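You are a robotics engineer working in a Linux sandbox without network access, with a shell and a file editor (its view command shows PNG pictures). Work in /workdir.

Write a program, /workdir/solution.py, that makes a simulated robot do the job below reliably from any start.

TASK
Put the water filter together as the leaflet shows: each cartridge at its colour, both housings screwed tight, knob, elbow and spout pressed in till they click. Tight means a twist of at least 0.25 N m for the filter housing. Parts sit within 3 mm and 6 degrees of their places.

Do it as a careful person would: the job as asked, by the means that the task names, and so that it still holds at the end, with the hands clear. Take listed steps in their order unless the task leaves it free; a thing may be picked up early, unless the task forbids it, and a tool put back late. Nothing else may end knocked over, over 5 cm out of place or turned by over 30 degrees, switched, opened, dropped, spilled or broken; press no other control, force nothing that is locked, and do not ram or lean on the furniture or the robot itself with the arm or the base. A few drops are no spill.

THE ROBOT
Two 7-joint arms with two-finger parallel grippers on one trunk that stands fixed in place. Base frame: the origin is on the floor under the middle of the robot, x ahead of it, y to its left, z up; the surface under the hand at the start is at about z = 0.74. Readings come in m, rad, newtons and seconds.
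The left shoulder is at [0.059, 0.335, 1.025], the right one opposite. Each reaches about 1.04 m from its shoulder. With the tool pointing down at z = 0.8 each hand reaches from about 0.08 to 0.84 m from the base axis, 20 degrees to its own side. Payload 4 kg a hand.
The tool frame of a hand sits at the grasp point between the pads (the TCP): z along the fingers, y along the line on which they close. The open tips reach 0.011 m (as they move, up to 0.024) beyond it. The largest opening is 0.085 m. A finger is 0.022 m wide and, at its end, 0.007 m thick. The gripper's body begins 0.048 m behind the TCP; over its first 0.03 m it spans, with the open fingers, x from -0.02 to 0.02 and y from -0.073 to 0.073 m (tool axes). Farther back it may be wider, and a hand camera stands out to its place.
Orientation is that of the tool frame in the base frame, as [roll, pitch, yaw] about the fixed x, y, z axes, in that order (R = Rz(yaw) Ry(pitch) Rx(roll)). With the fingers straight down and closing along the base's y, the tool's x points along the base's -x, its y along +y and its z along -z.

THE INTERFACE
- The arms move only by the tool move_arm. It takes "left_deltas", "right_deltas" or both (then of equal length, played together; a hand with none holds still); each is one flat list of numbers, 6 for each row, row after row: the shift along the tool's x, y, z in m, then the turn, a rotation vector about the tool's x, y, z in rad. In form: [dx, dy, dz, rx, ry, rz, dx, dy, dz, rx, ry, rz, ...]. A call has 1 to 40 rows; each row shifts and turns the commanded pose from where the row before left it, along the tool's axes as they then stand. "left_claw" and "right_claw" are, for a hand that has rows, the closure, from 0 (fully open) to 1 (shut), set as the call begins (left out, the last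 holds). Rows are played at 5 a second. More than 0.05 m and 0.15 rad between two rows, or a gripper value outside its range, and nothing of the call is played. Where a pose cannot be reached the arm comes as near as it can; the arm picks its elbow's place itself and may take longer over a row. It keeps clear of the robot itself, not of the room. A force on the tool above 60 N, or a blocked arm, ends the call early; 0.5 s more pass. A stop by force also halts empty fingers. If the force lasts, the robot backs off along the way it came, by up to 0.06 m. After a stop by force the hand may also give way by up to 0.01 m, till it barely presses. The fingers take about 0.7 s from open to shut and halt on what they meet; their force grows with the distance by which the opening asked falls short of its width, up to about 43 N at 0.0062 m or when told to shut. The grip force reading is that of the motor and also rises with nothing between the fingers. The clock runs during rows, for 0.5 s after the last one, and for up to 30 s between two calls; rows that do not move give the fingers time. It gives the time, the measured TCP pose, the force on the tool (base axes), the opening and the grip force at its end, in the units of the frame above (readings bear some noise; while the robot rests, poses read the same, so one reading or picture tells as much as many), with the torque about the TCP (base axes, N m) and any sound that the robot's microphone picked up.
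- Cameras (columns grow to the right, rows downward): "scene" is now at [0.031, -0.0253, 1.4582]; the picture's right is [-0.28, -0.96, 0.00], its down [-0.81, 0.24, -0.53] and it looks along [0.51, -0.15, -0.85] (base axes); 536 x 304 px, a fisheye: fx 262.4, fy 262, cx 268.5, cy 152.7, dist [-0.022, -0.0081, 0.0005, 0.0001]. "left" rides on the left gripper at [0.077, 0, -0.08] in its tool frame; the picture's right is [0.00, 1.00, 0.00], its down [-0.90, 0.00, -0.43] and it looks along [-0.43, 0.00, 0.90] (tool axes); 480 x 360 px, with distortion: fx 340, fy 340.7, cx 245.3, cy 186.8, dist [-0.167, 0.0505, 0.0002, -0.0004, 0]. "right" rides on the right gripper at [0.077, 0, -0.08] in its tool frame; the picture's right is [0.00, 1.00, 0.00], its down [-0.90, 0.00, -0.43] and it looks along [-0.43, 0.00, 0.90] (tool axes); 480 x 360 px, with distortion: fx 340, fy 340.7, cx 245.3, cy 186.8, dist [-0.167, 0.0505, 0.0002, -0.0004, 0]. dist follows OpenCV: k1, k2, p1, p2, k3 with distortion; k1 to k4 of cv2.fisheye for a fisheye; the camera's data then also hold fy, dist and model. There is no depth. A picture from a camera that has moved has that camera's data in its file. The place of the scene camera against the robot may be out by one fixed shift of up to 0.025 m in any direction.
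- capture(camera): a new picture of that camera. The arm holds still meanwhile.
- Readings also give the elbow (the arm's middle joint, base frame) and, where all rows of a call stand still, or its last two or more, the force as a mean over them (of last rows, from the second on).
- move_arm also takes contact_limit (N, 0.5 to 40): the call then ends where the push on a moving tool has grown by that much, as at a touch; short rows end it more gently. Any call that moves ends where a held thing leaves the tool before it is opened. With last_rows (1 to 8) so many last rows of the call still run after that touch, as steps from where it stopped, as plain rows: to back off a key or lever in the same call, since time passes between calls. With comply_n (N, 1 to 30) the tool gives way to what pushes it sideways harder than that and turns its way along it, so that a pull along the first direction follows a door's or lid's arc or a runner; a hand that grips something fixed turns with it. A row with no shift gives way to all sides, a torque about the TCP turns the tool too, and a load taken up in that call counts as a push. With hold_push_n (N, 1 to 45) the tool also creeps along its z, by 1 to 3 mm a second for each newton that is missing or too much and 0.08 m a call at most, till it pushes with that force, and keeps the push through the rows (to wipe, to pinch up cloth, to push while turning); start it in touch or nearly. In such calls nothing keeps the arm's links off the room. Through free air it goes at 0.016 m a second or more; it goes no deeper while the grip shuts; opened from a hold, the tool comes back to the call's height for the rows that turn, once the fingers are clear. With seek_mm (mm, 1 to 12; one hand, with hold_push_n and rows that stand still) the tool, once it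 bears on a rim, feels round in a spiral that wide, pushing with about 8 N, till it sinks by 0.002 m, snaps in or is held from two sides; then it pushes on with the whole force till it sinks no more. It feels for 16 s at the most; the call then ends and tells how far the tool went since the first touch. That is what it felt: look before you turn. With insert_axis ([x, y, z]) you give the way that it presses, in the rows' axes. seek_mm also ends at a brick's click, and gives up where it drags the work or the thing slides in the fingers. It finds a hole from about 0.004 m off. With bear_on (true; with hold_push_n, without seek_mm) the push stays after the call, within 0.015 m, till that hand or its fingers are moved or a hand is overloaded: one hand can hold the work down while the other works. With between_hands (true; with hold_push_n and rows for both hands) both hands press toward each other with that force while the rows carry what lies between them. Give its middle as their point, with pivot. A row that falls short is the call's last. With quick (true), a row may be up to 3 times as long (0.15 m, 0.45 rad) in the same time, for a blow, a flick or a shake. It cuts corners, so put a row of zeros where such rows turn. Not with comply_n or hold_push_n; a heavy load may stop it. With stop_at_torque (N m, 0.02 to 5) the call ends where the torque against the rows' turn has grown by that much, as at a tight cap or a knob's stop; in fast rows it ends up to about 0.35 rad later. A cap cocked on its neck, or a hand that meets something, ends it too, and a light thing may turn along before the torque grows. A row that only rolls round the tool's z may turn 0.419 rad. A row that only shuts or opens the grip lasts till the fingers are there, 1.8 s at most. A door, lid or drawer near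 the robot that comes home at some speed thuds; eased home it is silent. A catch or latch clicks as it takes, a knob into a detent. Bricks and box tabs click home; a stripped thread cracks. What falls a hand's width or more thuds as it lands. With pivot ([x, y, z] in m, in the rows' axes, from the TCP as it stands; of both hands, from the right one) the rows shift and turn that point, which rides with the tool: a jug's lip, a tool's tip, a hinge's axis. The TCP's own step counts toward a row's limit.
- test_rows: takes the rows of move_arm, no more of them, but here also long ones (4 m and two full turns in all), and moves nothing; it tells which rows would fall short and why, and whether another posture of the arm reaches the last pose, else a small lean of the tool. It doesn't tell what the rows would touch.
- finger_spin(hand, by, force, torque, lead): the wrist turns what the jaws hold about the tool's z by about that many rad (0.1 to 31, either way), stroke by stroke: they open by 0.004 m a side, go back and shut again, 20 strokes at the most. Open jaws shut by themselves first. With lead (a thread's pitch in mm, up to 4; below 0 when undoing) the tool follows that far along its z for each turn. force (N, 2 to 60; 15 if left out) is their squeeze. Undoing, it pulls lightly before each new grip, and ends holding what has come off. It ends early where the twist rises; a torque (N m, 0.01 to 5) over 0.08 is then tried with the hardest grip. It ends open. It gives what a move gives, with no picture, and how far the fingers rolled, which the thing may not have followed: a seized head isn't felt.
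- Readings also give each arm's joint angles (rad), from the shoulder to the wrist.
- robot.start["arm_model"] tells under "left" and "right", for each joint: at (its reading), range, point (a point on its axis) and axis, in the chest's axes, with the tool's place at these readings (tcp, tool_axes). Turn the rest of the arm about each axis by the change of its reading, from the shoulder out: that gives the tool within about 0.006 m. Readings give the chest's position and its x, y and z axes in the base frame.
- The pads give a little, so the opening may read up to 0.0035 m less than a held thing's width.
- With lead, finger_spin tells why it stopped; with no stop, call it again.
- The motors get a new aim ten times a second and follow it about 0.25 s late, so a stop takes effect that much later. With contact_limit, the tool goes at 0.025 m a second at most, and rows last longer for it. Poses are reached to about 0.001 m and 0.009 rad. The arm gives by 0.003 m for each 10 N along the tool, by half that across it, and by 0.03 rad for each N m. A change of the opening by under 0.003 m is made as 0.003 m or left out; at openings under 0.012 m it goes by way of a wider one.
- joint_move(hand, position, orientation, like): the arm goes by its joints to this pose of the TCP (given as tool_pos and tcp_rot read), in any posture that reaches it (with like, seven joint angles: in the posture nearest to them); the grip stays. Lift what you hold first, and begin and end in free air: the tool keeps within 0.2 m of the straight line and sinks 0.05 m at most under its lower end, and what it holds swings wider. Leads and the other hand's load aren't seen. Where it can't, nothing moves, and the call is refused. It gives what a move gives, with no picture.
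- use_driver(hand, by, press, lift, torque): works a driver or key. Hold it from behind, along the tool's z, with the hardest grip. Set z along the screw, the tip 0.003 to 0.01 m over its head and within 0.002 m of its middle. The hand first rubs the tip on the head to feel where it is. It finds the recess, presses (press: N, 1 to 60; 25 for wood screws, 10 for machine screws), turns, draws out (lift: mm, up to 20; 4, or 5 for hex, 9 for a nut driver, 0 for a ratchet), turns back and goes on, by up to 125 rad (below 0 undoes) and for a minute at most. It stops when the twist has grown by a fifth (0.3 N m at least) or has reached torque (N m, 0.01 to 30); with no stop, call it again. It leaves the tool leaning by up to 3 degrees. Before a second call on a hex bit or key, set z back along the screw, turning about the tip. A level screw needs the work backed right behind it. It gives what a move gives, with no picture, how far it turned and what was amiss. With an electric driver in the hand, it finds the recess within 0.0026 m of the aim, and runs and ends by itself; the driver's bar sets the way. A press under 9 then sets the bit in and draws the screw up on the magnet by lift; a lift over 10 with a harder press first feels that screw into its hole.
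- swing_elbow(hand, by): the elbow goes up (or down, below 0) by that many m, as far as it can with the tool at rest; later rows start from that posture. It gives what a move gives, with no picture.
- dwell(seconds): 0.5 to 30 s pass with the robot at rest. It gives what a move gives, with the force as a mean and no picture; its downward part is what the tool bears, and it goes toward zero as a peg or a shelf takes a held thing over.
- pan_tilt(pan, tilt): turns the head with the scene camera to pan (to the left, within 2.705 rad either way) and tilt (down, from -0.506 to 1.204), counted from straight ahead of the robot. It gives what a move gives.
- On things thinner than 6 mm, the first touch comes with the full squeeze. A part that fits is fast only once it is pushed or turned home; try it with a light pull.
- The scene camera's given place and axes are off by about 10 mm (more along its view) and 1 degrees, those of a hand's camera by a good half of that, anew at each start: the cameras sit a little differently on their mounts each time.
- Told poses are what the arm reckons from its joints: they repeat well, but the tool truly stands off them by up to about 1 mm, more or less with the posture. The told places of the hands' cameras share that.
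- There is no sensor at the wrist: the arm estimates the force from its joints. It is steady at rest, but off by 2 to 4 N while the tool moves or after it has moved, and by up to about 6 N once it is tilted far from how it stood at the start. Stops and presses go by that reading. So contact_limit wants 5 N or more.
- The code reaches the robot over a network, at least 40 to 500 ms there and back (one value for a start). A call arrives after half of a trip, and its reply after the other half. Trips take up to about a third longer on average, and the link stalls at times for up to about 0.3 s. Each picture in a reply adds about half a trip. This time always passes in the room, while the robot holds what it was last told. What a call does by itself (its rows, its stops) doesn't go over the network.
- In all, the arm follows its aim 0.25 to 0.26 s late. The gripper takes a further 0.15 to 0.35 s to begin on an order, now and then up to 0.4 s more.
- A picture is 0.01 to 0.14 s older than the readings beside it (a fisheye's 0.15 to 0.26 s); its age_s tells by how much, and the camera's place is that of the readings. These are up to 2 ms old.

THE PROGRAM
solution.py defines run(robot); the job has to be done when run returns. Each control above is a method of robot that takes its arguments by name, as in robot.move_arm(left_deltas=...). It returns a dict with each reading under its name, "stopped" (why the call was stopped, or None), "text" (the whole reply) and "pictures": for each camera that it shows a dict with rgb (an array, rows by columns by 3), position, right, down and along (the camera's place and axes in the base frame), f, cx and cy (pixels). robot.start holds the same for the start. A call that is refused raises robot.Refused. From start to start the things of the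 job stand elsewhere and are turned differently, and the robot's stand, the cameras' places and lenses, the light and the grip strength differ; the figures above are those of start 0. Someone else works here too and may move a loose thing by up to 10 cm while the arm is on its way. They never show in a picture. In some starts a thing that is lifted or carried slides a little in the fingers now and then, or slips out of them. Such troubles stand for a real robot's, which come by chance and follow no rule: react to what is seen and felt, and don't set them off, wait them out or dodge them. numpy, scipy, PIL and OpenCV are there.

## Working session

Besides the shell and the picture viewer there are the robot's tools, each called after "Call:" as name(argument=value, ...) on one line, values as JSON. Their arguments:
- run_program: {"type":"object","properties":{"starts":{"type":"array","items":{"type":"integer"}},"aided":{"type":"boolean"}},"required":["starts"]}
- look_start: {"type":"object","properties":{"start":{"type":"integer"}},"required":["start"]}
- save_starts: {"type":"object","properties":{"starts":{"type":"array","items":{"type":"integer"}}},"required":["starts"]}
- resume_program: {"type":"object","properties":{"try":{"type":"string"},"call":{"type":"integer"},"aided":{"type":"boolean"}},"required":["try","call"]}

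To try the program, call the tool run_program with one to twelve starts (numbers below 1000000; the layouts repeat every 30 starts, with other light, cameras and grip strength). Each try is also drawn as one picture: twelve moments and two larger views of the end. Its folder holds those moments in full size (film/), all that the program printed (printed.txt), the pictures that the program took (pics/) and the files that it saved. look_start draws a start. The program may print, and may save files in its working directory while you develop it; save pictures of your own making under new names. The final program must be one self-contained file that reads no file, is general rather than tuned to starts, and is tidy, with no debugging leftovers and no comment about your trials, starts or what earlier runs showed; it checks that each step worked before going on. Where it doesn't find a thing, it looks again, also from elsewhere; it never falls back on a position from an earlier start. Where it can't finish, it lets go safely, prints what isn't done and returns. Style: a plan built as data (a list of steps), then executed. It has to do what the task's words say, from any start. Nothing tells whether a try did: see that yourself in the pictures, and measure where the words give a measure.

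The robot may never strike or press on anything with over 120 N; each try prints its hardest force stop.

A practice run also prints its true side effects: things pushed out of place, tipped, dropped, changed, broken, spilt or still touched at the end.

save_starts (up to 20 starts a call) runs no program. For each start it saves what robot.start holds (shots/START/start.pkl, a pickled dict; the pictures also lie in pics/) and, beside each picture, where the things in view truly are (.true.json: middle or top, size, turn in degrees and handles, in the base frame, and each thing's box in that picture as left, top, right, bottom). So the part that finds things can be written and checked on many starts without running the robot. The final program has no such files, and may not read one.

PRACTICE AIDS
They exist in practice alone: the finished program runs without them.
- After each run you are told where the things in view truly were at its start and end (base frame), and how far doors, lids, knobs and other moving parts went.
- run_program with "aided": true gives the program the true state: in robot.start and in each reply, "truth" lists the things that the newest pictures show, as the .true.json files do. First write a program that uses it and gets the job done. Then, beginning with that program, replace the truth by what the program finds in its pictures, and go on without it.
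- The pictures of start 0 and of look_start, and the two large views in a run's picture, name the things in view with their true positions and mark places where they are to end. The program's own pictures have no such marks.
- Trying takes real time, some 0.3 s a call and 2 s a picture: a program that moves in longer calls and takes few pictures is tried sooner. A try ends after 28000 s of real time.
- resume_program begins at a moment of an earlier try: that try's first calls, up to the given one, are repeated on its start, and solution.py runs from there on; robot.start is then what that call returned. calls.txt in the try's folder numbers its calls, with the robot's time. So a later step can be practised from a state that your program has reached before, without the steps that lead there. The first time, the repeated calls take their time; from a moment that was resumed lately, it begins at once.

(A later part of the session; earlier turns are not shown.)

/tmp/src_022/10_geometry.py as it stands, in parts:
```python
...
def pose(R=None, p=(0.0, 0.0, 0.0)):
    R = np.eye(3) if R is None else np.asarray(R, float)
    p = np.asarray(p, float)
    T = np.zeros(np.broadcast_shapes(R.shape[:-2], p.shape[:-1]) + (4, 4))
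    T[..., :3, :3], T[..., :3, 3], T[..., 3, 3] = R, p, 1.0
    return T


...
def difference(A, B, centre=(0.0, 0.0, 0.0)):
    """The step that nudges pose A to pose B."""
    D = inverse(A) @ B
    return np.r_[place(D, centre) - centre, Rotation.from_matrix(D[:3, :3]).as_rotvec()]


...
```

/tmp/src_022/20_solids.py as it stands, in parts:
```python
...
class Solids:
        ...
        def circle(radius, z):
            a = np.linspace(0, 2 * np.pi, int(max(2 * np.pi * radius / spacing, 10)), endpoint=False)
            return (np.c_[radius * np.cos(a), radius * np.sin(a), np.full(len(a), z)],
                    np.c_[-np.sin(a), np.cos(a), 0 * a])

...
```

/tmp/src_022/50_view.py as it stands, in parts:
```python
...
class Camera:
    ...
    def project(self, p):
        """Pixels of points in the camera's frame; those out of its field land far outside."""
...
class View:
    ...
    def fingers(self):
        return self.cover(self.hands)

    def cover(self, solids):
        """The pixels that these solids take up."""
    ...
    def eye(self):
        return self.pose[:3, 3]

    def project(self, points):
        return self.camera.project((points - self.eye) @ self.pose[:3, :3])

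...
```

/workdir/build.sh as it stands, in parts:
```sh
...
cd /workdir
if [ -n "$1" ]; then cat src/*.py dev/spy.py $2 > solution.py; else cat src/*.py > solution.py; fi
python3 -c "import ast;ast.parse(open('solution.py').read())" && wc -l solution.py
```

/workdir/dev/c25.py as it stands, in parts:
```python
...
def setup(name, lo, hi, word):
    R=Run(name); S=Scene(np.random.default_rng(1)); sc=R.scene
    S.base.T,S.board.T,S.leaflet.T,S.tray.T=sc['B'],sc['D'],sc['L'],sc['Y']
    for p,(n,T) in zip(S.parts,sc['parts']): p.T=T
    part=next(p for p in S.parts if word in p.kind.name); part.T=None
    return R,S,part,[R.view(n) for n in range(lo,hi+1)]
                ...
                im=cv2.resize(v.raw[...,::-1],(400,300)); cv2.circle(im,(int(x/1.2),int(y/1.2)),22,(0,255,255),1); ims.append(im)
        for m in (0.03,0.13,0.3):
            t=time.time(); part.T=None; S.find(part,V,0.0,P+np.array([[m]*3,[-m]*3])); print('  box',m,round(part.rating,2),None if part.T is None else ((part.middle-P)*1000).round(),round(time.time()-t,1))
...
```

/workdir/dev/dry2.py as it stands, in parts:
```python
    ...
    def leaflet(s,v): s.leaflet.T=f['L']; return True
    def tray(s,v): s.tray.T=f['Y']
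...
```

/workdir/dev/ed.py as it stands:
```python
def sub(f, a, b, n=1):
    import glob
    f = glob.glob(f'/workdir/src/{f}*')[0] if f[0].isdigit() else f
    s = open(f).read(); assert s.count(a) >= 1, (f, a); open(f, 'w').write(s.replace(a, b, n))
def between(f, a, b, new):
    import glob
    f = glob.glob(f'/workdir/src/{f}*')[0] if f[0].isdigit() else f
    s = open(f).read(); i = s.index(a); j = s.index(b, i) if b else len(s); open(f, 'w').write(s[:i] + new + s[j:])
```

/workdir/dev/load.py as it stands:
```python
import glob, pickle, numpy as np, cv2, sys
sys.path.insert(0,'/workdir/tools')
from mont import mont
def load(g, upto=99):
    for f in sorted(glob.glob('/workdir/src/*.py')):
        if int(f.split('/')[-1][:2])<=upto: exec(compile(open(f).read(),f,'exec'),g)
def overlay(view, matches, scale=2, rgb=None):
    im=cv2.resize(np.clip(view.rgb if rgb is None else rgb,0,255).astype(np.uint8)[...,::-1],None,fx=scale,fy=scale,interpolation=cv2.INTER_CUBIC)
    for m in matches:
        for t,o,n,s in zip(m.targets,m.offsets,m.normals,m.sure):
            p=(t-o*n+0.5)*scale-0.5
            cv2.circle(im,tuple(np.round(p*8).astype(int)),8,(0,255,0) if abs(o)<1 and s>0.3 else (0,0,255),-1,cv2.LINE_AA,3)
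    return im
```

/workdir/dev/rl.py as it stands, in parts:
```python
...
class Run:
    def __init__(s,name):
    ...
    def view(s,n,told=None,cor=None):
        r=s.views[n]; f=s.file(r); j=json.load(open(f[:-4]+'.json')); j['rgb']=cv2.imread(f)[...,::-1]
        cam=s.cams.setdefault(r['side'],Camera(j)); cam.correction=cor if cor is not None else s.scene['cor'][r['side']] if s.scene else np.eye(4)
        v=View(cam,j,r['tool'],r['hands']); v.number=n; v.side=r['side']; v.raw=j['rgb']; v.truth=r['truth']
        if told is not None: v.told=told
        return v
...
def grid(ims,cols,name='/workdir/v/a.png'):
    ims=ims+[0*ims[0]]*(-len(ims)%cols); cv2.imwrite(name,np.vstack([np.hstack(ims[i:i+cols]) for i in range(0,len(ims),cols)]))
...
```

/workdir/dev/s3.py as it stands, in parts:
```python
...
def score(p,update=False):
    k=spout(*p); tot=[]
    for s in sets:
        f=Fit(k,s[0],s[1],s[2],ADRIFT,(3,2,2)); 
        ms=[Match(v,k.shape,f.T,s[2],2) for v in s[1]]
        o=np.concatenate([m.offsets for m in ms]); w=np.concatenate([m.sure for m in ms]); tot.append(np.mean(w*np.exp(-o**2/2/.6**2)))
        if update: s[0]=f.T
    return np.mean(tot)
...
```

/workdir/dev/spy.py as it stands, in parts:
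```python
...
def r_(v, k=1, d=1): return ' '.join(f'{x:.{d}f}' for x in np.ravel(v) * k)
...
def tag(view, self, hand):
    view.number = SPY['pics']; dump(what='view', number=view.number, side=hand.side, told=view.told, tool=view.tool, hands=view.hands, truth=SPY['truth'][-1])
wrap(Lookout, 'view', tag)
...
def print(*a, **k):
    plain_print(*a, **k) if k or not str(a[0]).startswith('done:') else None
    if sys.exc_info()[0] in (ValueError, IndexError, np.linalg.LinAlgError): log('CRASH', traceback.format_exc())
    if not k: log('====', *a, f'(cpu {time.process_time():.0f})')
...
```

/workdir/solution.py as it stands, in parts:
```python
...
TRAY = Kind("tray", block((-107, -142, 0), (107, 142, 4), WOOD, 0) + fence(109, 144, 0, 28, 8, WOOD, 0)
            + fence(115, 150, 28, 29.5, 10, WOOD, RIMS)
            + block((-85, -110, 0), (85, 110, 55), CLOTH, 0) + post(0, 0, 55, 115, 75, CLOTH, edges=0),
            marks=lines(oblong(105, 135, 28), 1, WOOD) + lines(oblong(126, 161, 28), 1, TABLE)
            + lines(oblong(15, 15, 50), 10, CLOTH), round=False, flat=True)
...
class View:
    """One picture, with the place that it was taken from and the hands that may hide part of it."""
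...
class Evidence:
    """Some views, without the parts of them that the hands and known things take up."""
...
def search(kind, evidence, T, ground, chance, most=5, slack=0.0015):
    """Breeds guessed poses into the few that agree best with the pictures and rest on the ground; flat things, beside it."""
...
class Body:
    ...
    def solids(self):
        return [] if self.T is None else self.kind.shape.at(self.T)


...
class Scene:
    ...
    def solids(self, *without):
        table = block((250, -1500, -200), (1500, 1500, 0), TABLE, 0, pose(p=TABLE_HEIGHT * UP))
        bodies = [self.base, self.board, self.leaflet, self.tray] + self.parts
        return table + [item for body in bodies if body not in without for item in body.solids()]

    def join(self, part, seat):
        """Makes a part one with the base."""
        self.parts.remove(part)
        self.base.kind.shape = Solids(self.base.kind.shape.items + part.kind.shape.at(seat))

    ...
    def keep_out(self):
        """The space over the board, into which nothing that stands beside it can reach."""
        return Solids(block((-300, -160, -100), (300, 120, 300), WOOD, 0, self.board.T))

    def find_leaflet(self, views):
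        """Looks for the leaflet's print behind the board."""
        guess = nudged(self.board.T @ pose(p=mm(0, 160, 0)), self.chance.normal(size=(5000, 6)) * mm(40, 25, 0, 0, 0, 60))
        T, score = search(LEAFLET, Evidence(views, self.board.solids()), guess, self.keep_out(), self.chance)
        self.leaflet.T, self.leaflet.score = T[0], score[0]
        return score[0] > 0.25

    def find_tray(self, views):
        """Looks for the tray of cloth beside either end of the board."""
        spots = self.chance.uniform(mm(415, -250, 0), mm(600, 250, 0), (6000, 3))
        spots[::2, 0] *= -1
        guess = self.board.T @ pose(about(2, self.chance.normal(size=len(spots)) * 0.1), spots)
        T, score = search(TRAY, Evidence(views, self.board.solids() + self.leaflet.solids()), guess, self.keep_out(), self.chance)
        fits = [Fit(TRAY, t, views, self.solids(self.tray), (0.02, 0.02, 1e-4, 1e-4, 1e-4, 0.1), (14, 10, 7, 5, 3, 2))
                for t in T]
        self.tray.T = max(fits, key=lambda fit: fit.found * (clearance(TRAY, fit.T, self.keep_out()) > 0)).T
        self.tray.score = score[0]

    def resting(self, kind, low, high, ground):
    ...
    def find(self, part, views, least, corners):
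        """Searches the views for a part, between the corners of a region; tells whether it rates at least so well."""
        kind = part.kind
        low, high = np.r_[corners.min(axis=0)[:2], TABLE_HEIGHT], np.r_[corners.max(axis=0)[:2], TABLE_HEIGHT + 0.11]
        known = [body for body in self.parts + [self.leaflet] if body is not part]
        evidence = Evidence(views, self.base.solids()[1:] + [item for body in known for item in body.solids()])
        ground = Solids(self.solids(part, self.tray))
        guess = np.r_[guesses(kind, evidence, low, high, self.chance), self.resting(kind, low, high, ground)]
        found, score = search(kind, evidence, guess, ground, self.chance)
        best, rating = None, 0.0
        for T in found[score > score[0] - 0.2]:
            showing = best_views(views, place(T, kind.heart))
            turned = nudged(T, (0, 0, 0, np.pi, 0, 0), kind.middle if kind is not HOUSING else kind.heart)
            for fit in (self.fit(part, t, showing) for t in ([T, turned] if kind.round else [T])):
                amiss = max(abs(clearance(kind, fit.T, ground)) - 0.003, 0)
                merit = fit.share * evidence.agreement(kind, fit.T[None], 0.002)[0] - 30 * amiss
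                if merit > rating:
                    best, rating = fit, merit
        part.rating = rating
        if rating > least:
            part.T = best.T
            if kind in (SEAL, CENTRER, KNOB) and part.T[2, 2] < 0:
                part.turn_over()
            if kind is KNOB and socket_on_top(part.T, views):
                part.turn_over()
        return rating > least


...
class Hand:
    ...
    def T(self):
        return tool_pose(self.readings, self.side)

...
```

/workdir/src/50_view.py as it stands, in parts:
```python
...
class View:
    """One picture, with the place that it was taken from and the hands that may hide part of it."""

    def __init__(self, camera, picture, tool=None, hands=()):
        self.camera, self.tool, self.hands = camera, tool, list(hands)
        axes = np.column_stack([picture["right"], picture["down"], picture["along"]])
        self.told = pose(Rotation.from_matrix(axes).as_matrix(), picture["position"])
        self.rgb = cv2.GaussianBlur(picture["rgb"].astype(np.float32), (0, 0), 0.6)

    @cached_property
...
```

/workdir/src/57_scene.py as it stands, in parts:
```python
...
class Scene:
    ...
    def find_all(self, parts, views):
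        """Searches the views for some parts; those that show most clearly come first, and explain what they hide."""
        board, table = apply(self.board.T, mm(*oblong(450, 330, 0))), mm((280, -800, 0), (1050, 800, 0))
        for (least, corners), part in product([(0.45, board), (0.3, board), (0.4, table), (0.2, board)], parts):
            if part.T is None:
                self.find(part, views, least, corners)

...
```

```bash
cd /workdir/dev; export OMP_NUM_THREADS=1 OPENBLAS_NUM_THREADS=1; cat > c26.py <<'E'
from c25 import *
R,S,part,V=setup('024:276',22,29,'knob'); P=np.array((0.767,0.56,0.752)); ims=[]
for v in V:
    px=v.project(P); print(v.number,px.round(),v.eye.round(2),v.pose[:3,2].round(2),v.fingers.mean().round(2))
    im=v.raw[...,::-1].copy(); im[v.fingers,2]=255; cv2.circle(im,tuple(np.rint(px).astype(int).tolist()),22,(0,255,255),1); ims.append(cv2.resize(im,(400,300)))
grid(ims,4)
E
python3 c26.py
```

```text
22 [393. 547.] [0.48 0.16 1.18] [ 0.43 -0.26 -0.87] 1.0
23 [207. 366.] [0.62 0.21 1.17] [ 0.21  0.17 -0.96] 1.0
24 [-22. 249.] [0.53 0.41 1.19] [-0.03 -0.2  -0.98] 1.0
25 [67. 45.] [0.49 0.52 1.17] [-0.04  0.19 -0.98] 1.0
26 [222. 103.] [0.58 0.49 1.14] [ 0.26  0.35 -0.9 ] 1.0
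27 [314. 217.] [0.62 0.46 1.14] [ 0.53  0.15 -0.84] 1.0
28 [357. 481.] [0.69 0.21 1.14] [ 0.54 -0.02 -0.84] 1.0
29 [ 88. 389.] [ 0.48 -0.16  1.17] [ 0.41  0.28 -0.87] 0.09
```

View /workdir/v/a.png

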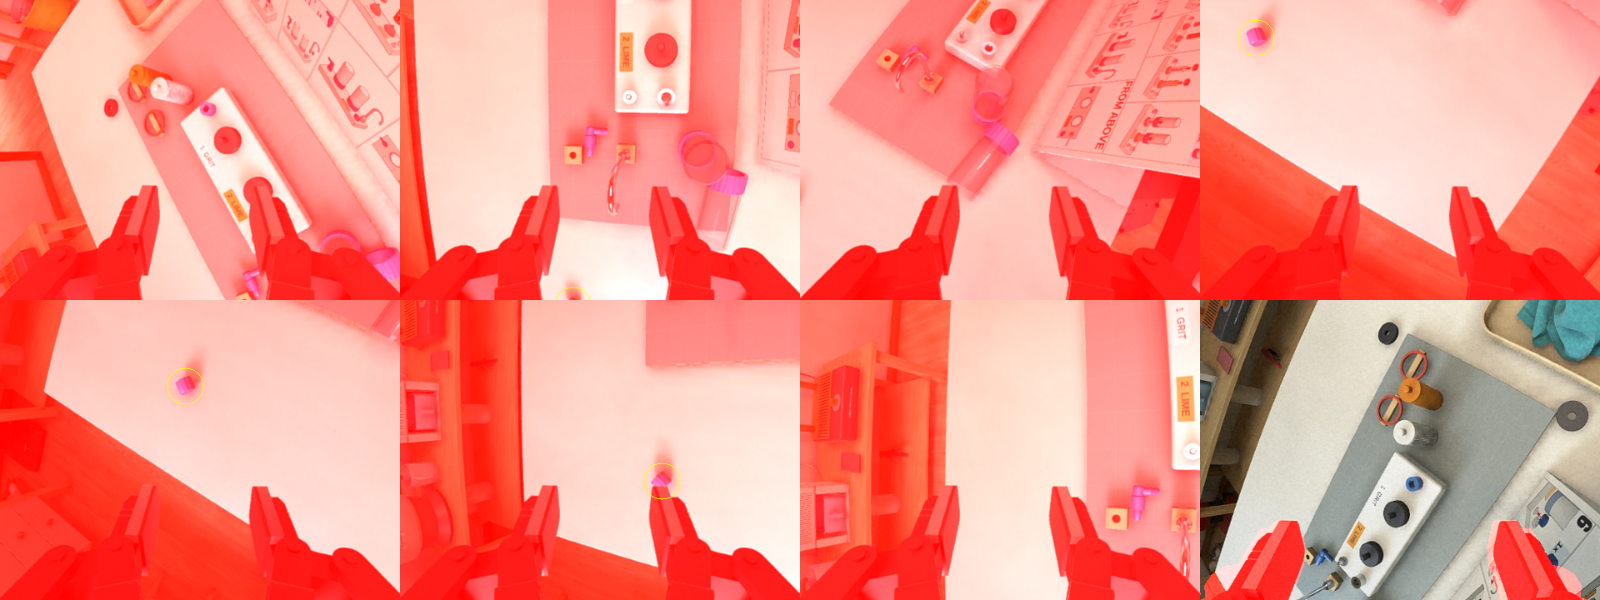

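```bash
cd /workdir/dev; export OMP_NUM_THREADS=1 OPENBLAS_NUM_THREADS=1; cat ../src/30_things.py; cat > c27.py <<'E'
from rl import *
for d in sorted(glob.glob('../runs/02[0124]_start*')):
    R=Run(d.split('/')[-1].replace('_start',':')); out={}
    ns=list(R.views)[::5]
    for n in ns:
        v=R.view(n); out.setdefault(v.side,[]).append(v.fingers.mean())
    full={k:f"{np.mean(np.array(x)>.9):.2f}" for k,x in out.items()}
    if any(float(x)>0 for x in full.values()):
        print(d[-12:],full,{k:(c[:3,3]*1000).round(1).tolist() for k,c in R.scene['cor'].items()})
R=Run('024:276'); v=R.view(26)
for i,s in enumerate(v.hands):
    m=v.cover([s]).mean()
    if m>.2: print(i,m,s)
E
python3 c27.py
```

```text
# ---------------------------------------------------------------- the gripper

FULL_OPENING, HAND_CAMERA = 0.0852, (77, 0, -80)


def fingertip(width):
    """How far the tips reach beyond the TCP at this opening."""
    return np.sqrt(0.0575 ** 2 - (width / 2 - 0.0057) ** 2) - 0.0328


def pads(width):
    inner, tip, out = 500 * width, 1000 * fingertip(width), []
    for side in (-1, 1):
        a, b = side * inner, side * (inner + 6.5)
        out += block((-11, a, tip - 37.4), (11, b, tip - 5.7), BLACK)
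        out += block((-5.3, a, tip - 11.4), (5.3, b, tip), BLACK)
        out += [item for x in (-5.3, 5.3) for item in rod((x, a, tip - 5.7), (x, b, tip - 5.7), 5.7, BLACK)]
    return out


def hand_body(width):
    """All of the hand behind its pads: the fingers' links, the palm, the cameras and the wrist."""
    inner, tip = 500 * width, 1000 * fingertip(width)
    swing = 0.8 * (1 - width / FULL_OPENING)
    knuckle = 30.6 + 31.7 * np.cos(swing - 0.12), -83.5 + 31.7 * np.sin(swing - 0.12)
    out = []
    for side in (-1, 1):
        out += block((-7.5, side * (inner + 3), tip - 42), (7.5, side * (inner + 13), tip - 6), BLACK, 0)
        out += rod((0, side * (inner + 8), tip - 41), (0, side * (inner + 31), tip - 52), 9, BLACK, edges=0)
        out += rod((0, side * (inner + 24), tip - 44), (0, side * knuckle[0], knuckle[1] - 8), 9, BLACK, edges=0)
        for x in (-13, 13):
            out += rod((x, side * (inner + 7.5), tip - 38), (x, side * 13.2, -77.5), 7, BLACK, edges=0)
    out += block((-20, -42, -105), (20, 42, -62), BLACK, 0) + post(0, 0, -190, -78, 42, BLACK, edges=0)
    out += post(0, 0, -355, -125, 48, BLACK, edges=0) + block((30, -48, -172), (82, 48, -140), BLACK, 0)
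    out += block((-55, -20, -130), (-33, 20, -92), BLACK, 0) + rod((35, 0, -125), (78, 0, -102), 9, BLACK, edges=0)
    return out + block((-14, -21, -34), (14, 21, -3), BLACK, 0, pose(about(1, -0.445), mm(*HAND_CAMERA)))


def pad_balls(width):
    return mm(*((x, side * (500 * width + 3.3), 1000 * fingertip(width) - back, 3.3, 1000 * BLACK)
                for side, x, back in product((-1, 1), (-6.7, 0, 6.7), (3.3, 10, 17, 25, 33))))


def hand_balls(width):
    return np.r_[pad_balls(width), Solids(hand_body(width)).balls()]


def hand_solids(T, width):
    return Solids(pads(width) + hand_body(width)).at(T)

022_start276 {'left': '1.00', 'right': '0.00'} {'left': [-0.1, 1.3, -16.6], 'right': [2.1, -6.1, -4.6]}
022_start289 {'left': '1.00', 'right': '0.00'} {'left': [-3.4, -1.0, -14.2], 'right': [2.9, 6.2, 3.5]}
024_start276 {'left': '1.00', 'right': '0.00'} {'left': [0.0, 1.3, -16.6], 'right': [2.3, -6.2, -4.6]}
024_start289 {'left': '1.00', 'right': '0.00'} {'left': [-3.6, -0.7, -14.5], 'right': [2.7, 6.4, 3.5]}
24 1.0 (array([[ 0.48022776, -0.83576227,  0.26623809,  0.58016421],
       [-0.85922178, -0.38717852,  0.334411  ,  0.48885373],
       [-0.17640643, -0.38935101, -0.90403903,  1.14968337],
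       [ 0.        ,  0.        ,  0.        ,  1.        ]]), array([0.014 , 0.021 , 0.0155]), True, 11, 0)
```

```bash
cd /workdir/dev; export OMP_NUM_THREADS=1 OPENBLAS_NUM_THREADS=1; grep -n "\.tool\b" ../src/*.py; grep -n "View(" ../src/*.py; python3 - <<'E'
from ed import *
sub('50','''    def __init__(self, camera, picture, tool=None, hands=()):
        self.camera, self.tool, self.hands = camera, tool, list(hands)
''','''    def __init__(self, camera, picture, tool=None, hands=()):
        self.camera, self.tool = camera, tool
        self.hands = [item for item in hands if np.linalg.norm(item[0][:3, 3] - picture["position"]) > 0.045]
''')
sub('50','"""One picture, with the place that it was taken from and the hands that may hide part of it."""',
 '"""One picture, with the place that it was taken from and the hands that may hide part of it, but for its own camera."""')
sub('c25.py',"for m in (0.03,0.13,0.3):","part.T=None; S.find_all([part],V); print('all',round(part.rating,2),None if part.T is None else ((part.middle-P)*1000).round())\n        for m in (0.13,):")
E
python3 c25.py; python3 - <<'E'
from rl import *
C=[]
for d in sorted(glob.glob('../runs/0[12]*_start*')):
    try: R=Run(d.split('/')[-1].replace('_start',':'))
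    except Exception: continue
    if R.scene: C+=[np.r_[c[:3,3]*1000,np.degrees(difference(np.eye(4),c)[3:])] for c in R.scene['cor'].values()]
C=np.array(C); print(len(C),C.std(0).round(1),C.min(0).round(1),C.max(0).round(1))
E
```

```text
../src/40_arm.py:10:        self.tool = chest @ pose(frame(z, x), model["tcp"])
../src/40_arm.py:14:        self.tool = links[-1] @ self.tool
../src/40_arm.py:18:        self.hand = self.tool[2, 3] - self.points[5, 2]
../src/40_arm.py:32:        return links[6] @ self.tool, place(links[3], self.points[3]), place(links[5], self.points[5])
../src/40_arm.py:49:        rest = np.swapaxes(upper @ about(1, bend), -1, -2) @ T[..., :3, :3] @ self.tool[:3, :3].T
../src/40_arm.py:77:            tool = links[6] @ self.tool
../src/50_view.py:60:        self.camera, self.tool, self.hands = camera, tool, list(hands)
../src/60_motion.py:37:        self.mount = inverse(self.T) @ View(self.camera, start["pictures"][side]).told
../src/70_lookout.py:64:        return View(hand.camera, picture, hand.T, hand.solids() + self.other(hand).solids())
024:276 25 [67. 45.] dist 0.5 blue 10 rgb [ 66 110 179]
024:276 26 [222. 103.] dist 0.44 blue 10 rgb [ 62 105 170]
024:276 27 [314. 217.] dist 0.43 blue 7 rgb [ 53  93 152]
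all 0.71 [-0. -0.  1.]
  box 0.13 0.74 [-0. -0.  1.] 1.8
024:289 52 [96. 90.] dist 0.55 blue 3 rgb [ 44  70 112]
024:289 55 [222. 105.] dist 0.47 blue 1 rgb [56 69 92]
024:289 56 [331. 200.] dist 0.42 blue 2 rgb [ 47  68 101]
all 0.56 [5. 6. 0.]
  box 0.13 0.56 [5. 6. 0.] 1.6
164 [4.  3.3 7.  0.4 0.3 0.4] [ -9.8 -12.  -19.9  -1.2  -0.7  -1.4] [ 9.2  8.5 18.3  0.8  0.8  1.4]
```

```bash
cd /workdir/dev; export OMP_NUM_THREADS=1 OPENBLAS_NUM_THREADS=1; python3 - <<'E'
from ed import *
sub('50','''    def __init__(self, camera, picture, tool=None, hands=()):
        self.camera, self.tool = camera, tool
''','''    def __init__(self, camera, picture, hands=()):
        self.camera = camera
''')
sub('70','picture, hand.T, hand.solids()','picture, hand.solids()')
sub('57','''        self.leaflet.T, self.leaflet.score = T[0], score[0]''','''        self.leaflet.T = T[0]''')
sub('57','''        self.tray.score = score[0]
''','')
sub('57','''        T, score = search(TRAY, Evidence(views, self.board.solids() + self.leaflet.solids()), guess, self.keep_out(), self.chance)''',
'''        T, _ = search(TRAY, Evidence(views, self.board.solids() + self.leaflet.solids()), guess, self.keep_out(), self.chance)''')
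sub('57','''        part.rating = rating
''','')
sub('spy.py','tool=view.tool','tool=hand.T')
sub('rl.py',"View(cam,j,r['tool'],r['hands'])","View(cam,j,r['hands'])")
sub('c25.py',"round(part.rating,2),","",5)
open('../build.sh','w').write('''#!/bin/sh
cd /workdir
if [ -n "$1" ]; then cat src/*.py dev/spy.py $2 | sed 's/^        if rating > least:/        part.rating = rating\\n&/' > solution.py
else python3 - <<'E'
import glob, re
text = "\\n\\n\\n".join(open(f).read().strip("\\n") for f in sorted(glob.glob("src/*.py"))) + "\\n"
open("solution.py", "w").write(re.sub(r"\\n{4,}", "\\n\\n\\n", text))
E
fi
python3 -c "import ast;ast.parse(open('solution.py').read())" && wc -l solution.py
''')
E
cd ..; ./build.sh; python3 - <<'E'
import ast,re,collections
s=open('/workdir/solution.py').read(); t=ast.parse(s)
defs=set(); loads=collections.Counter()
for n in ast.walk(t):
    if isinstance(n,(ast.FunctionDef,ast.ClassDef)): defs.add(n.name)
    elif isinstance(n,ast.Name): (defs.add(n.id) if isinstance(n.ctx,ast.Store) else loads.update([n.id]))
    elif isinstance(n,ast.Attribute): (defs.add(n.attr) if isinstance(n.ctx,ast.Store) else loads.update([n.attr]))
    elif isinstance(n,ast.alias): defs.add(n.asname or n.name)
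print('never read',sorted(d for d in defs if not loads[d]))
for f in ast.walk(t):
    if isinstance(f,ast.FunctionDef):
        L={n.id for n in ast.walk(f) if isinstance(n,ast.Name) and isinstance(n.ctx,ast.Load)}
        S={n.id for n in ast.walk(f) if isinstance(n,ast.Name) and isinstance(n.ctx,ast.Store)}|{a.arg for a in f.args.args}
        if S-L-{'_','self'}: print(f.name,S-L-{'_','self'})
print(max(map(len,s.splitlines())), sum(len(l)>125 for l in s.splitlines()))
E
cat src/10_geometry.py src/40_arm.py; python3 - <<'E'
import glob,json,collections
c=collections.Counter((f.split('_')[-1],json.load(open(f)).get('model')) for f in glob.glob('/workdir/runs/*/pics/000_*.json')+glob.glob('/workdir/shots/*/pics/000_*t.json') if 'true' not in f); print(c)
E
```

```text
  File "<stdin>", line 18
    open('../build.sh','w').write('''#!/bin/sh
                                  ^
SyntaxError: unterminated triple-quoted string literal (detected at line 24)
bash: syntax error near unexpected token `fi'
bash: `fi'
```

```bash
cd /workdir; cat src/20_solids.py
```

```text
# ---------------------------------------------------------------- shapes

BLUE, ORANGE, RED, DARK, WHITE, GREY, PLEATS, STEEL, GLASS, WOOD, MAT, BLACK, CLOTH, TABLE, BORDER = range(15)
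RIMS, LIMBS = 1, 2


def rod(a, b, radius, colour, bore=0.0, edges=RIMS | LIMBS):
    """A cylinder from a to b, in mm; edges tells which of its edges are sharp enough to fit."""
    a, b = mm(*a), mm(*b)
    size = np.r_[mm(radius, bore), np.linalg.norm(b - a) / 2]
    return [(pose(frame(b - a), (a + b) / 2), size, False, colour, edges)]


def post(x, y, low, high, radius, colour, **more):
    return rod((x, y, low), (x, y, high), radius, colour, **more)


def block(low, high, colour, edges=RIMS, T=np.eye(4)):
    """A box between two corners, in mm."""
    low, high = mm(*low), mm(*high)
    return [(T @ pose(p=(low + high) / 2), np.abs(high - low) / 2, True, colour, edges)]


def bend(centre, u, v, radius, angles, thickness, colour):
    """A round tube bent along a circle in the plane of u and v, in mm."""
    half = 0.6 * radius * abs(angles[1] - angles[0])
    u, v, out = np.array(u), np.array(v), []
    for a in angles:
        p = centre + radius * (np.cos(a) * u + np.sin(a) * v)
        t = half * (np.cos(a) * v - np.sin(a) * u)
        out += rod(p - t, p + t, thickness / 2, colour, edges=LIMBS)
    return out


class Solids:
    """Cylinders (radius, bore, half length) and boxes (half sizes), each with a pose and a colour."""

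    def __init__(self, items):
        self.items = list(items)
        self.T, self.size, self.box, self.colour, self.edges = (np.array(c) for c in zip(*self.items))
        self.half = np.where(self.box[:, None], self.size, self.size[:, [0, 0, 2]])
        self.extent = np.einsum("kij,kj->ki", np.abs(self.T[:, :3, :3]), self.half)

    def at(self, T):
        return [(T @ item[0], *item[1:]) for item in self.items]

    def along(self, a, b, radius):
        """The solids that may come within this radius of the line from a to b."""
        offset, line = self.T[:, :3, 3] - a, b - a
        gap = offset - np.clip(offset @ line / (line @ line), 0, 1)[:, None] * line
        return list(compress(self.items, np.linalg.norm(gap, axis=1) < radius + np.linalg.norm(self.half, axis=1)))

    def local(self, points):
        R = self.T[:, :3, :3]
        turned = points @ R.transpose(1, 0, 2).reshape(3, -1)
        return turned.reshape(points.shape[:-1] + (len(R), 3)) - np.einsum("kji,kj->ki", R, self.T[:, :3, 3])

    def distance(self, points, within=0.1):
        """Signed distance from each point to the nearest solid, as far as it is within the given range."""
        flat = points.reshape(-1, 3).T.astype(np.float32)
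        out = np.full(flat.shape[1], within, np.float32)
        for T, size, box, extent in zip(self.T.astype(np.float32), self.size, self.box, self.extent + within):
            offset = flat - T[:3, 3:]
            near = np.flatnonzero(np.all(np.abs(offset) < extent[:, None], axis=0))
            if not len(near):
                continue
            x, y, z = T[:3, :3].T @ offset[:, near]
            if box:
                gaps = [np.abs(x) - size[0], np.abs(y) - size[1], np.abs(z) - size[2]]
            else:
                radius = np.hypot(x, y)
                gaps = [np.maximum(radius - size[0], (size[1] or -1.0) - radius), np.abs(z) - size[2]]
            outside = np.sqrt(sum(np.maximum(g, 0.0) ** 2 for g in gaps))
            out[near] = np.minimum(out[near], outside + np.minimum(np.max(gaps, axis=0), 0.0))
        return out.reshape(points.shape[:-1])

    def cast(self, eye, rays, shrink=0.0):
        """Distance along each unit ray to the first opaque solid, and that solid's colour."""
        o = self.local(eye)
        d = self.local(eye + rays) - o
        d = np.where(np.abs(d) < 1e-9, 1e-9, d)
        half = self.size - shrink
        a, b = (-half - o) / d, (half - o) / d
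        near, far = np.minimum(a, b), np.maximum(a, b)
        slope = d[..., 0] ** 2 + d[..., 1] ** 2
        middle = -(o[:, 0] * d[..., 0] + o[:, 1] * d[..., 1]) / slope
        miss = o[:, 0] ** 2 + o[:, 1] ** 2 - middle ** 2 * slope
        chord = np.sqrt(np.maximum(half[:, 0] ** 2 - miss, 0.0) / slope)
        bore = np.where(self.size[:, 1] > 0, self.size[:, 1] + shrink, 0.0)
        hollow = np.sqrt(np.maximum(bore ** 2 - miss, 0.0) / slope)
        enter = np.maximum(near[..., 2], middle - chord)
        enter = np.where(np.abs(enter - middle) < hollow, middle + hollow, enter)
        enter = np.where(self.box, near.max(axis=-1), enter)
        leave = np.where(self.box, far.min(axis=-1), np.minimum(far[..., 2], middle + chord))
        hit = (enter < leave) & (enter > 0) & (half[:, 2] > 0) & (self.colour != GLASS)
        enter = np.where(hit, enter, np.inf)
        first = enter.argmin(axis=-1)
        depth = enter[np.arange(len(rays)), first]
        return depth, np.where(np.isfinite(depth), self.colour[first], TABLE)

    def outline(self, eye, spacing):
        """Points, tangents and solid numbers along the edges that may show from the eye."""
        out = []

        def line(a, b):
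            n = int(np.clip(np.linalg.norm(b - a) / spacing, 1, 40))
            return a + (np.arange(n)[:, None] + 0.5) / n * (b - a), np.tile(unit(b - a), (n, 1))

        def circle(radius, z):
            a = np.linspace(0, 2 * np.pi, int(max(2 * np.pi * radius / spacing, 10)), endpoint=False)
            return (np.c_[radius * np.cos(a), radius * np.sin(a), np.full(len(a), z)],
                    np.c_[-np.sin(a), np.cos(a), 0 * a])

        for k, ((T, size, box, _, edges), e) in enumerate(zip(self.items, self.local(eye))):
            curves = []
            if box and edges:
                for axis, s, t in product(range(3), (-1, 1), (-1, 1)):
                    if size[axis] > spacing and (size[2] > 0.001 or np.roll([1, s, t], axis)[2] > 0):
                        curves.append(line(size * np.roll([-1, s, t], axis), size * np.roll([1, s, t], axis)))
            if not box and edges & RIMS:
                curves += [circle(r, z) for r in size[:2] if r > 0 for z in (-size[2], size[2])]
            if not box and edges & LIMBS and np.hypot(*e[:2]) > 1.05 * size[0]:
                for side in (-1, 1):
                    a = np.arctan2(e[1], e[0]) + side * np.arccos(size[0] / np.hypot(*e[:2]))
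                    foot = size[0] * np.array([np.cos(a), np.sin(a), 0.0])
                    curves.append(line(foot - size[2] * UP, foot + size[2] * UP))
            out += [(apply(T, p), t @ T[:3, :3].T, np.full(len(p), k)) for p, t in curves]
        return (np.concatenate(c) for c in zip(*out))

    def contour(self, eyes):
        """A few points on the borders that the cylinders show to each of the eyes (n, 3)."""
        out, quarters = [], np.array([-0.75, -0.25, 0.25, 0.75])
        for (T, (radius, _, half), box, _, edges), e in zip(self.items, self.local(eyes).transpose(1, 2, 0)):
            wide = np.arccos(np.minimum(radius / np.hypot(e[0], e[1]), 1.0))[:, None]
            near, spots = half * np.sign(e[2])[:, None], []
            if edges & LIMBS and half > 0.005:
                spots += [(side * wide, half * (quarters if half > 0.008 else 0 * near)) for side in (-1, 1)]
            if edges & RIMS and radius > 0.007 and not box:
                spots += [(np.arange(8) * np.pi / 4, near), (wide * quarters, -near)]
            for turn, z in spots:
                a, z = np.broadcast_arrays(np.arctan2(e[1], e[0])[:, None] + turn, z)
                out.append(apply(T, np.stack([radius * np.cos(a), radius * np.sin(a), z], axis=-1)))
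        return np.concatenate(out, axis=1)

    def balls(self, spacing=0.007):
        """Balls that fill the solids from inside, as rows of x, y, z, radius and colour."""
        out = []
        for (T, size, box, colour, _), half in zip(self.items, self.half):
            radius = half.min() if box or not size[1] else min(size[2], (size[0] - size[1]) / 2)
            gap, half = max(spacing, radius), half - radius
            x, y, z = (np.linspace(-h, h, int(np.ceil(2 * h / gap - 0.2)) + 1) for h in half)
            turns = np.linspace(0, 2 * np.pi, int(2 * np.pi * half[0] / gap) + 1, endpoint=False)
            across = product(x, y) if box else zip(half[0] * np.cos(turns), half[0] * np.sin(turns))
            out += [np.r_[place(T, (*p, h)), radius, colour] for p in across for h in z]
        return np.array(out)

    def rims(self, radius=0.002):
        """Small balls in the corners of the thick cylinders, which the others leave empty."""
        out = [np.r_[place(T, (np.cos(a), np.sin(a), z) * (half - radius)), radius, colour]
               for (T, size, box, colour, _), half in zip(self.items, self.half)
               if not box and not size[1] and half.min() > 0.008 for z in (-1, 1) for a in np.arange(14) * np.pi / 7]
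        return np.reshape(out, (-1, 5))


def carried(T, balls):
    return np.c_[apply(T, balls[:, :3]), balls[:, 3:]]
```

```bash
cd /workdir/dev; export OMP_NUM_THREADS=1 OPENBLAS_NUM_THREADS=1; python3 - <<'EOF'
from ed import *
sub('50','''    def __init__(self, camera, picture, tool=None, hands=()):
        self.camera, self.tool = camera, tool
''','''    def __init__(self, camera, picture, hands=()):
        self.camera = camera
''')
sub('70','picture, hand.T, hand.solids()','picture, hand.solids()')
sub('57','''        self.leaflet.T, self.leaflet.score = T[0], score[0]''','''        self.leaflet.T = T[0]''')
sub('57','''        self.tray.score = score[0]
''','')
sub('57','''        T, score = search(TRAY, Evidence''','''        T, _ = search(TRAY, Evidence''')
sub('57','''        part.rating = rating
''','')
sub('spy.py','tool=view.tool','tool=hand.T')
sub('rl.py',"View(cam,j,r['tool'],r['hands'])","View(cam,j,r['hands'])")
sub('c25.py',"round(part.rating,2),","",5)
EOF
cat > join.py <<'EOF'
import glob, re
text = "\n\n\n".join(open(f).read().strip("\n") for f in sorted(glob.glob("/workdir/src/*.py"))) + "\n"
open("/workdir/solution.py", "w").write(re.sub(r"\n{4,}", "\n\n\n", text))
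EOF
cat > ../build.sh <<'EOF'
#!/bin/sh
cd /workdir
if [ -n "$1" ]; then cat src/*.py dev/spy.py $2 | sed 's/^        if rating > least:/        part.rating = rating\n&/' > solution.py
else python3 dev/join.py; fi
python3 -c "import ast;ast.parse(open('solution.py').read())" && wc -l solution.py
EOF
cat > unused.py <<'EOF'
import ast,re,collections
s=open('/workdir/solution.py').read(); t=ast.parse(s)
defs=set(); loads=collections.Counter()
for n in ast.walk(t):
    if isinstance(n,(ast.FunctionDef,ast.ClassDef)): defs.add(n.name)
    elif isinstance(n,ast.Name): (defs.add(n.id) if isinstance(n.ctx,ast.Store) else loads.update([n.id]))
    elif isinstance(n,ast.Attribute): (defs.add(n.attr) if isinstance(n.ctx,ast.Store) else loads.update([n.attr]))
    elif isinstance(n,ast.alias): defs.add(n.asname or n.name)
print('never read',sorted(d for d in defs if not loads[d]))
for f in ast.walk(t):
    if isinstance(f,ast.FunctionDef):
        L={n.id for n in ast.walk(f) if isinstance(n,ast.Name) and isinstance(n.ctx,ast.Load)}
        S={n.id for n in ast.walk(f) if isinstance(n,ast.Name) and isinstance(n.ctx,ast.Store)}|{a.arg for a in f.args.args}
        if S-L-{'_','self'}: print(f.name,S-L-{'_','self'})
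print('longest',max(map(len,s.splitlines())), sum(len(l)>125 for l in s.splitlines()))
EOF
cd ..; ./build.sh; python3 dev/unused.py; cat src/10_geometry.py src/40_arm.py; python3 - <<'EOF'
import glob,json,collections
c=collections.Counter((f.split('_')[-1],json.load(open(f)).get('model')) for f in glob.glob('/workdir/runs/*/pics/000_*.json')+glob.glob('/workdir/shots/*/pics/000_*.json') if 'true' not in f); print(c)
EOF
```

```text
2315 solution.py
never read ['_', '__init__', 'flipped', 'run']
longest 130 2
# ---------------------------------------------------------------- geometry

UP = np.array([0.0, 0.0, 1.0])


def unit(v):
    v = np.asarray(v, float)
    return v / np.maximum(np.linalg.norm(v, axis=-1, keepdims=True), 1e-12)


def rotation(vec):
    """Rotation matrices of rotation vectors, of any leading shape."""
    vec = np.asarray(vec, float)
    return Rotation.from_rotvec(vec.reshape(-1, 3)).as_matrix().reshape(vec.shape[:-1] + (3, 3))


def about(axis, angle):
    """Rotations about one axis, given as 0, 1 or 2."""
    return rotation(np.asarray(angle, float)[..., None] * np.eye(3)[axis])


def pose(R=None, p=(0.0, 0.0, 0.0)):
    R = np.eye(3) if R is None else np.asarray(R, float)
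    p = np.asarray(p, float)
    T = np.zeros(np.broadcast_shapes(R.shape[:-2], p.shape[:-1]) + (4, 4))
    T[..., :3, :3], T[..., :3, 3], T[..., 3, 3] = R, p, 1.0
    return T


def inverse(T):
    R = np.swapaxes(T[..., :3, :3], -1, -2)
    return pose(R, -(R @ T[..., :3, 3:])[..., 0])


def apply(T, points):
    """Points (n, 3) carried by a pose or by a stack of poses."""
    return np.asarray(points, float) @ np.swapaxes(T[..., :3, :3], -1, -2) + T[..., None, :3, 3]


def place(T, point):
    return T[..., :3, :3] @ np.asarray(point, float) + T[..., :3, 3]


def shifted(T, shift):
    """The pose moved along the base's axes."""
    return pose(T[..., :3, :3], T[..., :3, 3] + shift)


def backed(T, distance):
    """The pose drawn back along its own z."""
    return shifted(T, -distance * T[..., :3, 2])


def nudged(T, step, centre=(0.0, 0.0, 0.0)):
    """The pose after a shift and a turn (six numbers, own axes) about its own point centre."""
    step = np.asarray(step, float)
    R = rotation(step[..., 3:])
    return T @ pose(R, step[..., :3] + centre - R @ np.asarray(centre, float))


def difference(A, B, centre=(0.0, 0.0, 0.0)):
    """The step that nudges pose A to pose B."""
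    D = inverse(A) @ B
    return np.r_[place(D, centre) - centre, Rotation.from_matrix(D[:3, :3]).as_rotvec()]


def frame(z, x=None):
    """Axes with this z, and with x as near to the given one as may be."""
    z = unit(z)
    x = np.eye(3)[np.argmin(np.abs(z), axis=-1)] if x is None else np.asarray(x, float)
    x = unit(x - z * np.sum(x * z, axis=-1, keepdims=True))
    return np.stack([x, np.cross(z, x), np.broadcast_to(z, x.shape)], axis=-1)


def angle_between(a, b):
    return np.arccos(np.clip(np.sum(unit(a) * unit(b), axis=-1), -1.0, 1.0))


def wrapped(angle):
    return (angle + np.pi) % (2 * np.pi) - np.pi


def spread_out(points, most):
    """The numbers of so many points that lie far from each other."""
    out, gaps = [], np.linalg.norm(points - points.mean(axis=0), axis=1)
    while len(out) < min(most, len(points)):
        out.append(gaps.argmax())
        gaps = np.minimum(gaps if len(out) > 1 else np.inf, np.linalg.norm(points - points[out[-1]], axis=1))
    return out


def mm(*values):
    return np.array(values, float) / 1000.0


# ---------------------------------------------------------------- the arms' kinematics

class Arm:
    """Kinematics of one arm: a ball shoulder, an elbow and a ball wrist, with small offsets."""

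    def __init__(self, model, chest):
        self.low, self.high = np.array(model["range"]).T
        self.points, self.axes = apply(chest, model["point"]), unit(model["axis"]) @ chest[:3, :3].T
        x, _, z = model["tool_axes"]
        self.tool = chest @ pose(frame(z, x), model["tcp"])
        links = self.links(-np.array(model["at"]))
        self.points = np.array([place(T, p) for T, p in zip(links, self.points)])
        self.axes = np.array([T[:3, :3] @ a for T, a in zip(links, self.axes)])
        self.tool = links[-1] @ self.tool
        self.signs = np.sign(self.axes[np.arange(7), [2, 1, 2, 1, 2, 1, 2]])
        self.shoulder = np.r_[self.points[0, :2], self.points[1, 2]]
        self.upper, self.fore = np.diff(self.points[[1, 3, 5], 2])
        self.hand = self.tool[2, 3] - self.points[5, 2]

    def links(self, q):
        """How each link is displaced from the model's posture at the joint angles q."""
        T, out = np.eye(4), []
        for i in range(7):
            R = rotation(q[..., i, None] * self.axes[i])
            T = T @ pose(R, self.points[i] - R @ self.points[i])
            out.append(T)
        return out

    def forward(self, q):
        """Tool pose, elbow and wrist at the joint angles q."""
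        links = self.links(np.asarray(q, float))
        return links[6] @ self.tool, place(links[3], self.points[3]), place(links[5], self.points[5])

    def sketch(self, T, swivel=0.0):
        """Joint angles, elbow, wrist and spare reach for tool poses, the offsets left out."""
        wrist = T[..., :3, 3] - self.hand * T[..., :3, 2]
        line = wrist - self.shoulder
        span = np.linalg.norm(line, axis=-1)
        spare = self.upper + self.fore - span
        span = np.minimum(span, self.upper + self.fore - 1e-4)
        line = unit(line)
        across = unit(np.cross(UP, line))
        lift = np.cos(swivel) * np.cross(line, across) + np.sin(swivel) * across
        along = (self.upper ** 2 - self.fore ** 2 + span ** 2) / (2 * span)
        height = np.sqrt(np.maximum(self.upper ** 2 - along ** 2, 1e-8))
        elbow = self.shoulder + along[..., None] * line + height[..., None] * lift
        bend = angle_between(elbow - self.shoulder, wrist - elbow)
        upper = frame(elbow - self.shoulder, wrist - elbow)
        rest = np.swapaxes(upper @ about(1, bend), -1, -2) @ T[..., :3, :3] @ self.tool[:3, :3].T
        q = np.stack([*self.ball(upper), bend, *self.ball(rest)], axis=-1) * self.signs
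        return q, elbow, wrist, spare

    @staticmethod
    def ball(R):
        return (np.arctan2(R[..., 1, 2], R[..., 0, 2]), np.arccos(np.clip(R[..., 2, 2], -1, 1)),
                np.arctan2(R[..., 2, 1], -R[..., 2, 0]))

    @staticmethod
    def flipped(q, joint):
        """The same posture with the ball joint that begins at this joint turned the other way."""
        q = q.copy()
        q[..., [joint, joint + 2]] = wrapped(q[..., [joint, joint + 2]] + np.pi)
        q[..., joint + 1] *= -1
        return q

    def margin(self, q):
        """Distance to the nearest joint end, the elbow's stretch left out."""
        room = np.minimum(q - self.low, self.high - q)
        room[..., 3] = self.high[3] - q[..., 3]
        return room.min(axis=-1)

    def solve(self, T, q):
        """The joint angles near q that reach the pose T, or None."""
        q = np.array(q, float)
        for _ in range(25):
            links = self.links(q)
            tool = links[6] @ self.tool
            error = np.r_[T[:3, 3] - tool[:3, 3],
                          0.3 * Rotation.from_matrix(T[:3, :3] @ tool[:3, :3].T).as_rotvec()]
            if np.abs(error).max() < 3e-4:
                return q
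            axes = np.array([L[:3, :3] @ a for L, a in zip(links, self.axes)])
            levers = tool[:3, 3] - np.array([place(L, p) for L, p in zip(links, self.points)])
            J = np.vstack([np.cross(axes, levers).T, 0.3 * axes.T])
            step = J.T @ np.linalg.solve(J @ J.T + 1e-4 * np.eye(6), error)
            q = np.clip(q + step * min(1.0, 0.3 / np.abs(step).max()), self.low, self.high)
        return None


Counter({('left.json', 'radial'): 159, ('scene.json', 'fisheye'): 159, ('right.json', 'radial'): 159})
```

```bash
cd /workdir/dev; export OMP_NUM_THREADS=1 OPENBLAS_NUM_THREADS=1; grep -n "difference(.*,.*,.*)" ../src/*.py | grep -v "def " | cut -c1-170 | head -20; python3 - <<'EOF'
from ed import *
between('40','''    @staticmethod
    def flipped''','    def margin','')
EOF
cd ..; ./build.sh; awk 'length>124{print FILENAME": "FNR": "$0}' src/*.py
```

```text
../src/60_motion.py:203:            shift, spin = np.split(difference(A, B), 2)
../src/60_motion.py:219:            error = np.linalg.norm(difference(self.T, T) * [1, 1, 1, 0.05, 0.05, 0.05])
../src/60_motion.py:255:        self.rows(np.r_[difference(aim, self.T)[:3], 0, 0, 0])
../src/75_job.py:95:        hand.rows([0, 1.3 * difference(before, hand.T)[1], 0, 0, 0, 0])
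../src/75_job.py:344:        hand.rows([hand.giving_way(rest)] + [difference(tool, self.turned(step, tool, angle / count))] * count)
../src/75_job.py:380:            return [difference(tool, self.turned(step, tool, angle / count))] * count
2307 solution.py
src/55_search.py: 76:     """Breeds guessed poses into the few that agree best with the pictures and rest on the ground; flat things, beside it."""
src/57_scene.py: 75:         fit = max((Fit(self.base.kind, T, views, self.solids(self.base, self.tray), np.multiply(SLIDING, 5), (9, 6, 4, 3, 2))
src/57_scene.py: 115:         """Follows a part that is expected within spread of where it was, or elsewhere; tells how well it fits, if at all."""
src/57_scene.py: 163:         T, _ = search(TRAY, Evidence(views, self.board.solids() + self.leaflet.solids()), guess, self.keep_out(), self.chance)
src/60_motion.py: 95:                 + 0.1 * jump + 0.04 * np.abs(q[..., 0, :] - self.q).max(axis=-1) + 0.1 * np.abs(np.array(SWIVELS) - 0.4)[:, None])
src/62_grips.py: 189:         """What it costs this hand to pick a part up from this pose with each grip that has not failed more often than so."""
src/70_lookout.py: 6:                  for distance, up, around in product((0.21, 0.28), np.radians([25, 40, 55, 72]), np.arange(16) * np.pi / 8)])
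src/70_lookout.py: 10: OUTSKIRTS = mm(((480, 620, 750), (460, 540, 1150)), ((720, 620, 750), (560, 420, 1130)), ((880, 500, 750), (620, 480, 1130)),
src/75_job.py: 41:         while len(shown) < wanted and len(views) < 4 and self.watch(helper, spots, [view.eye for view in views], keep_clear):
```

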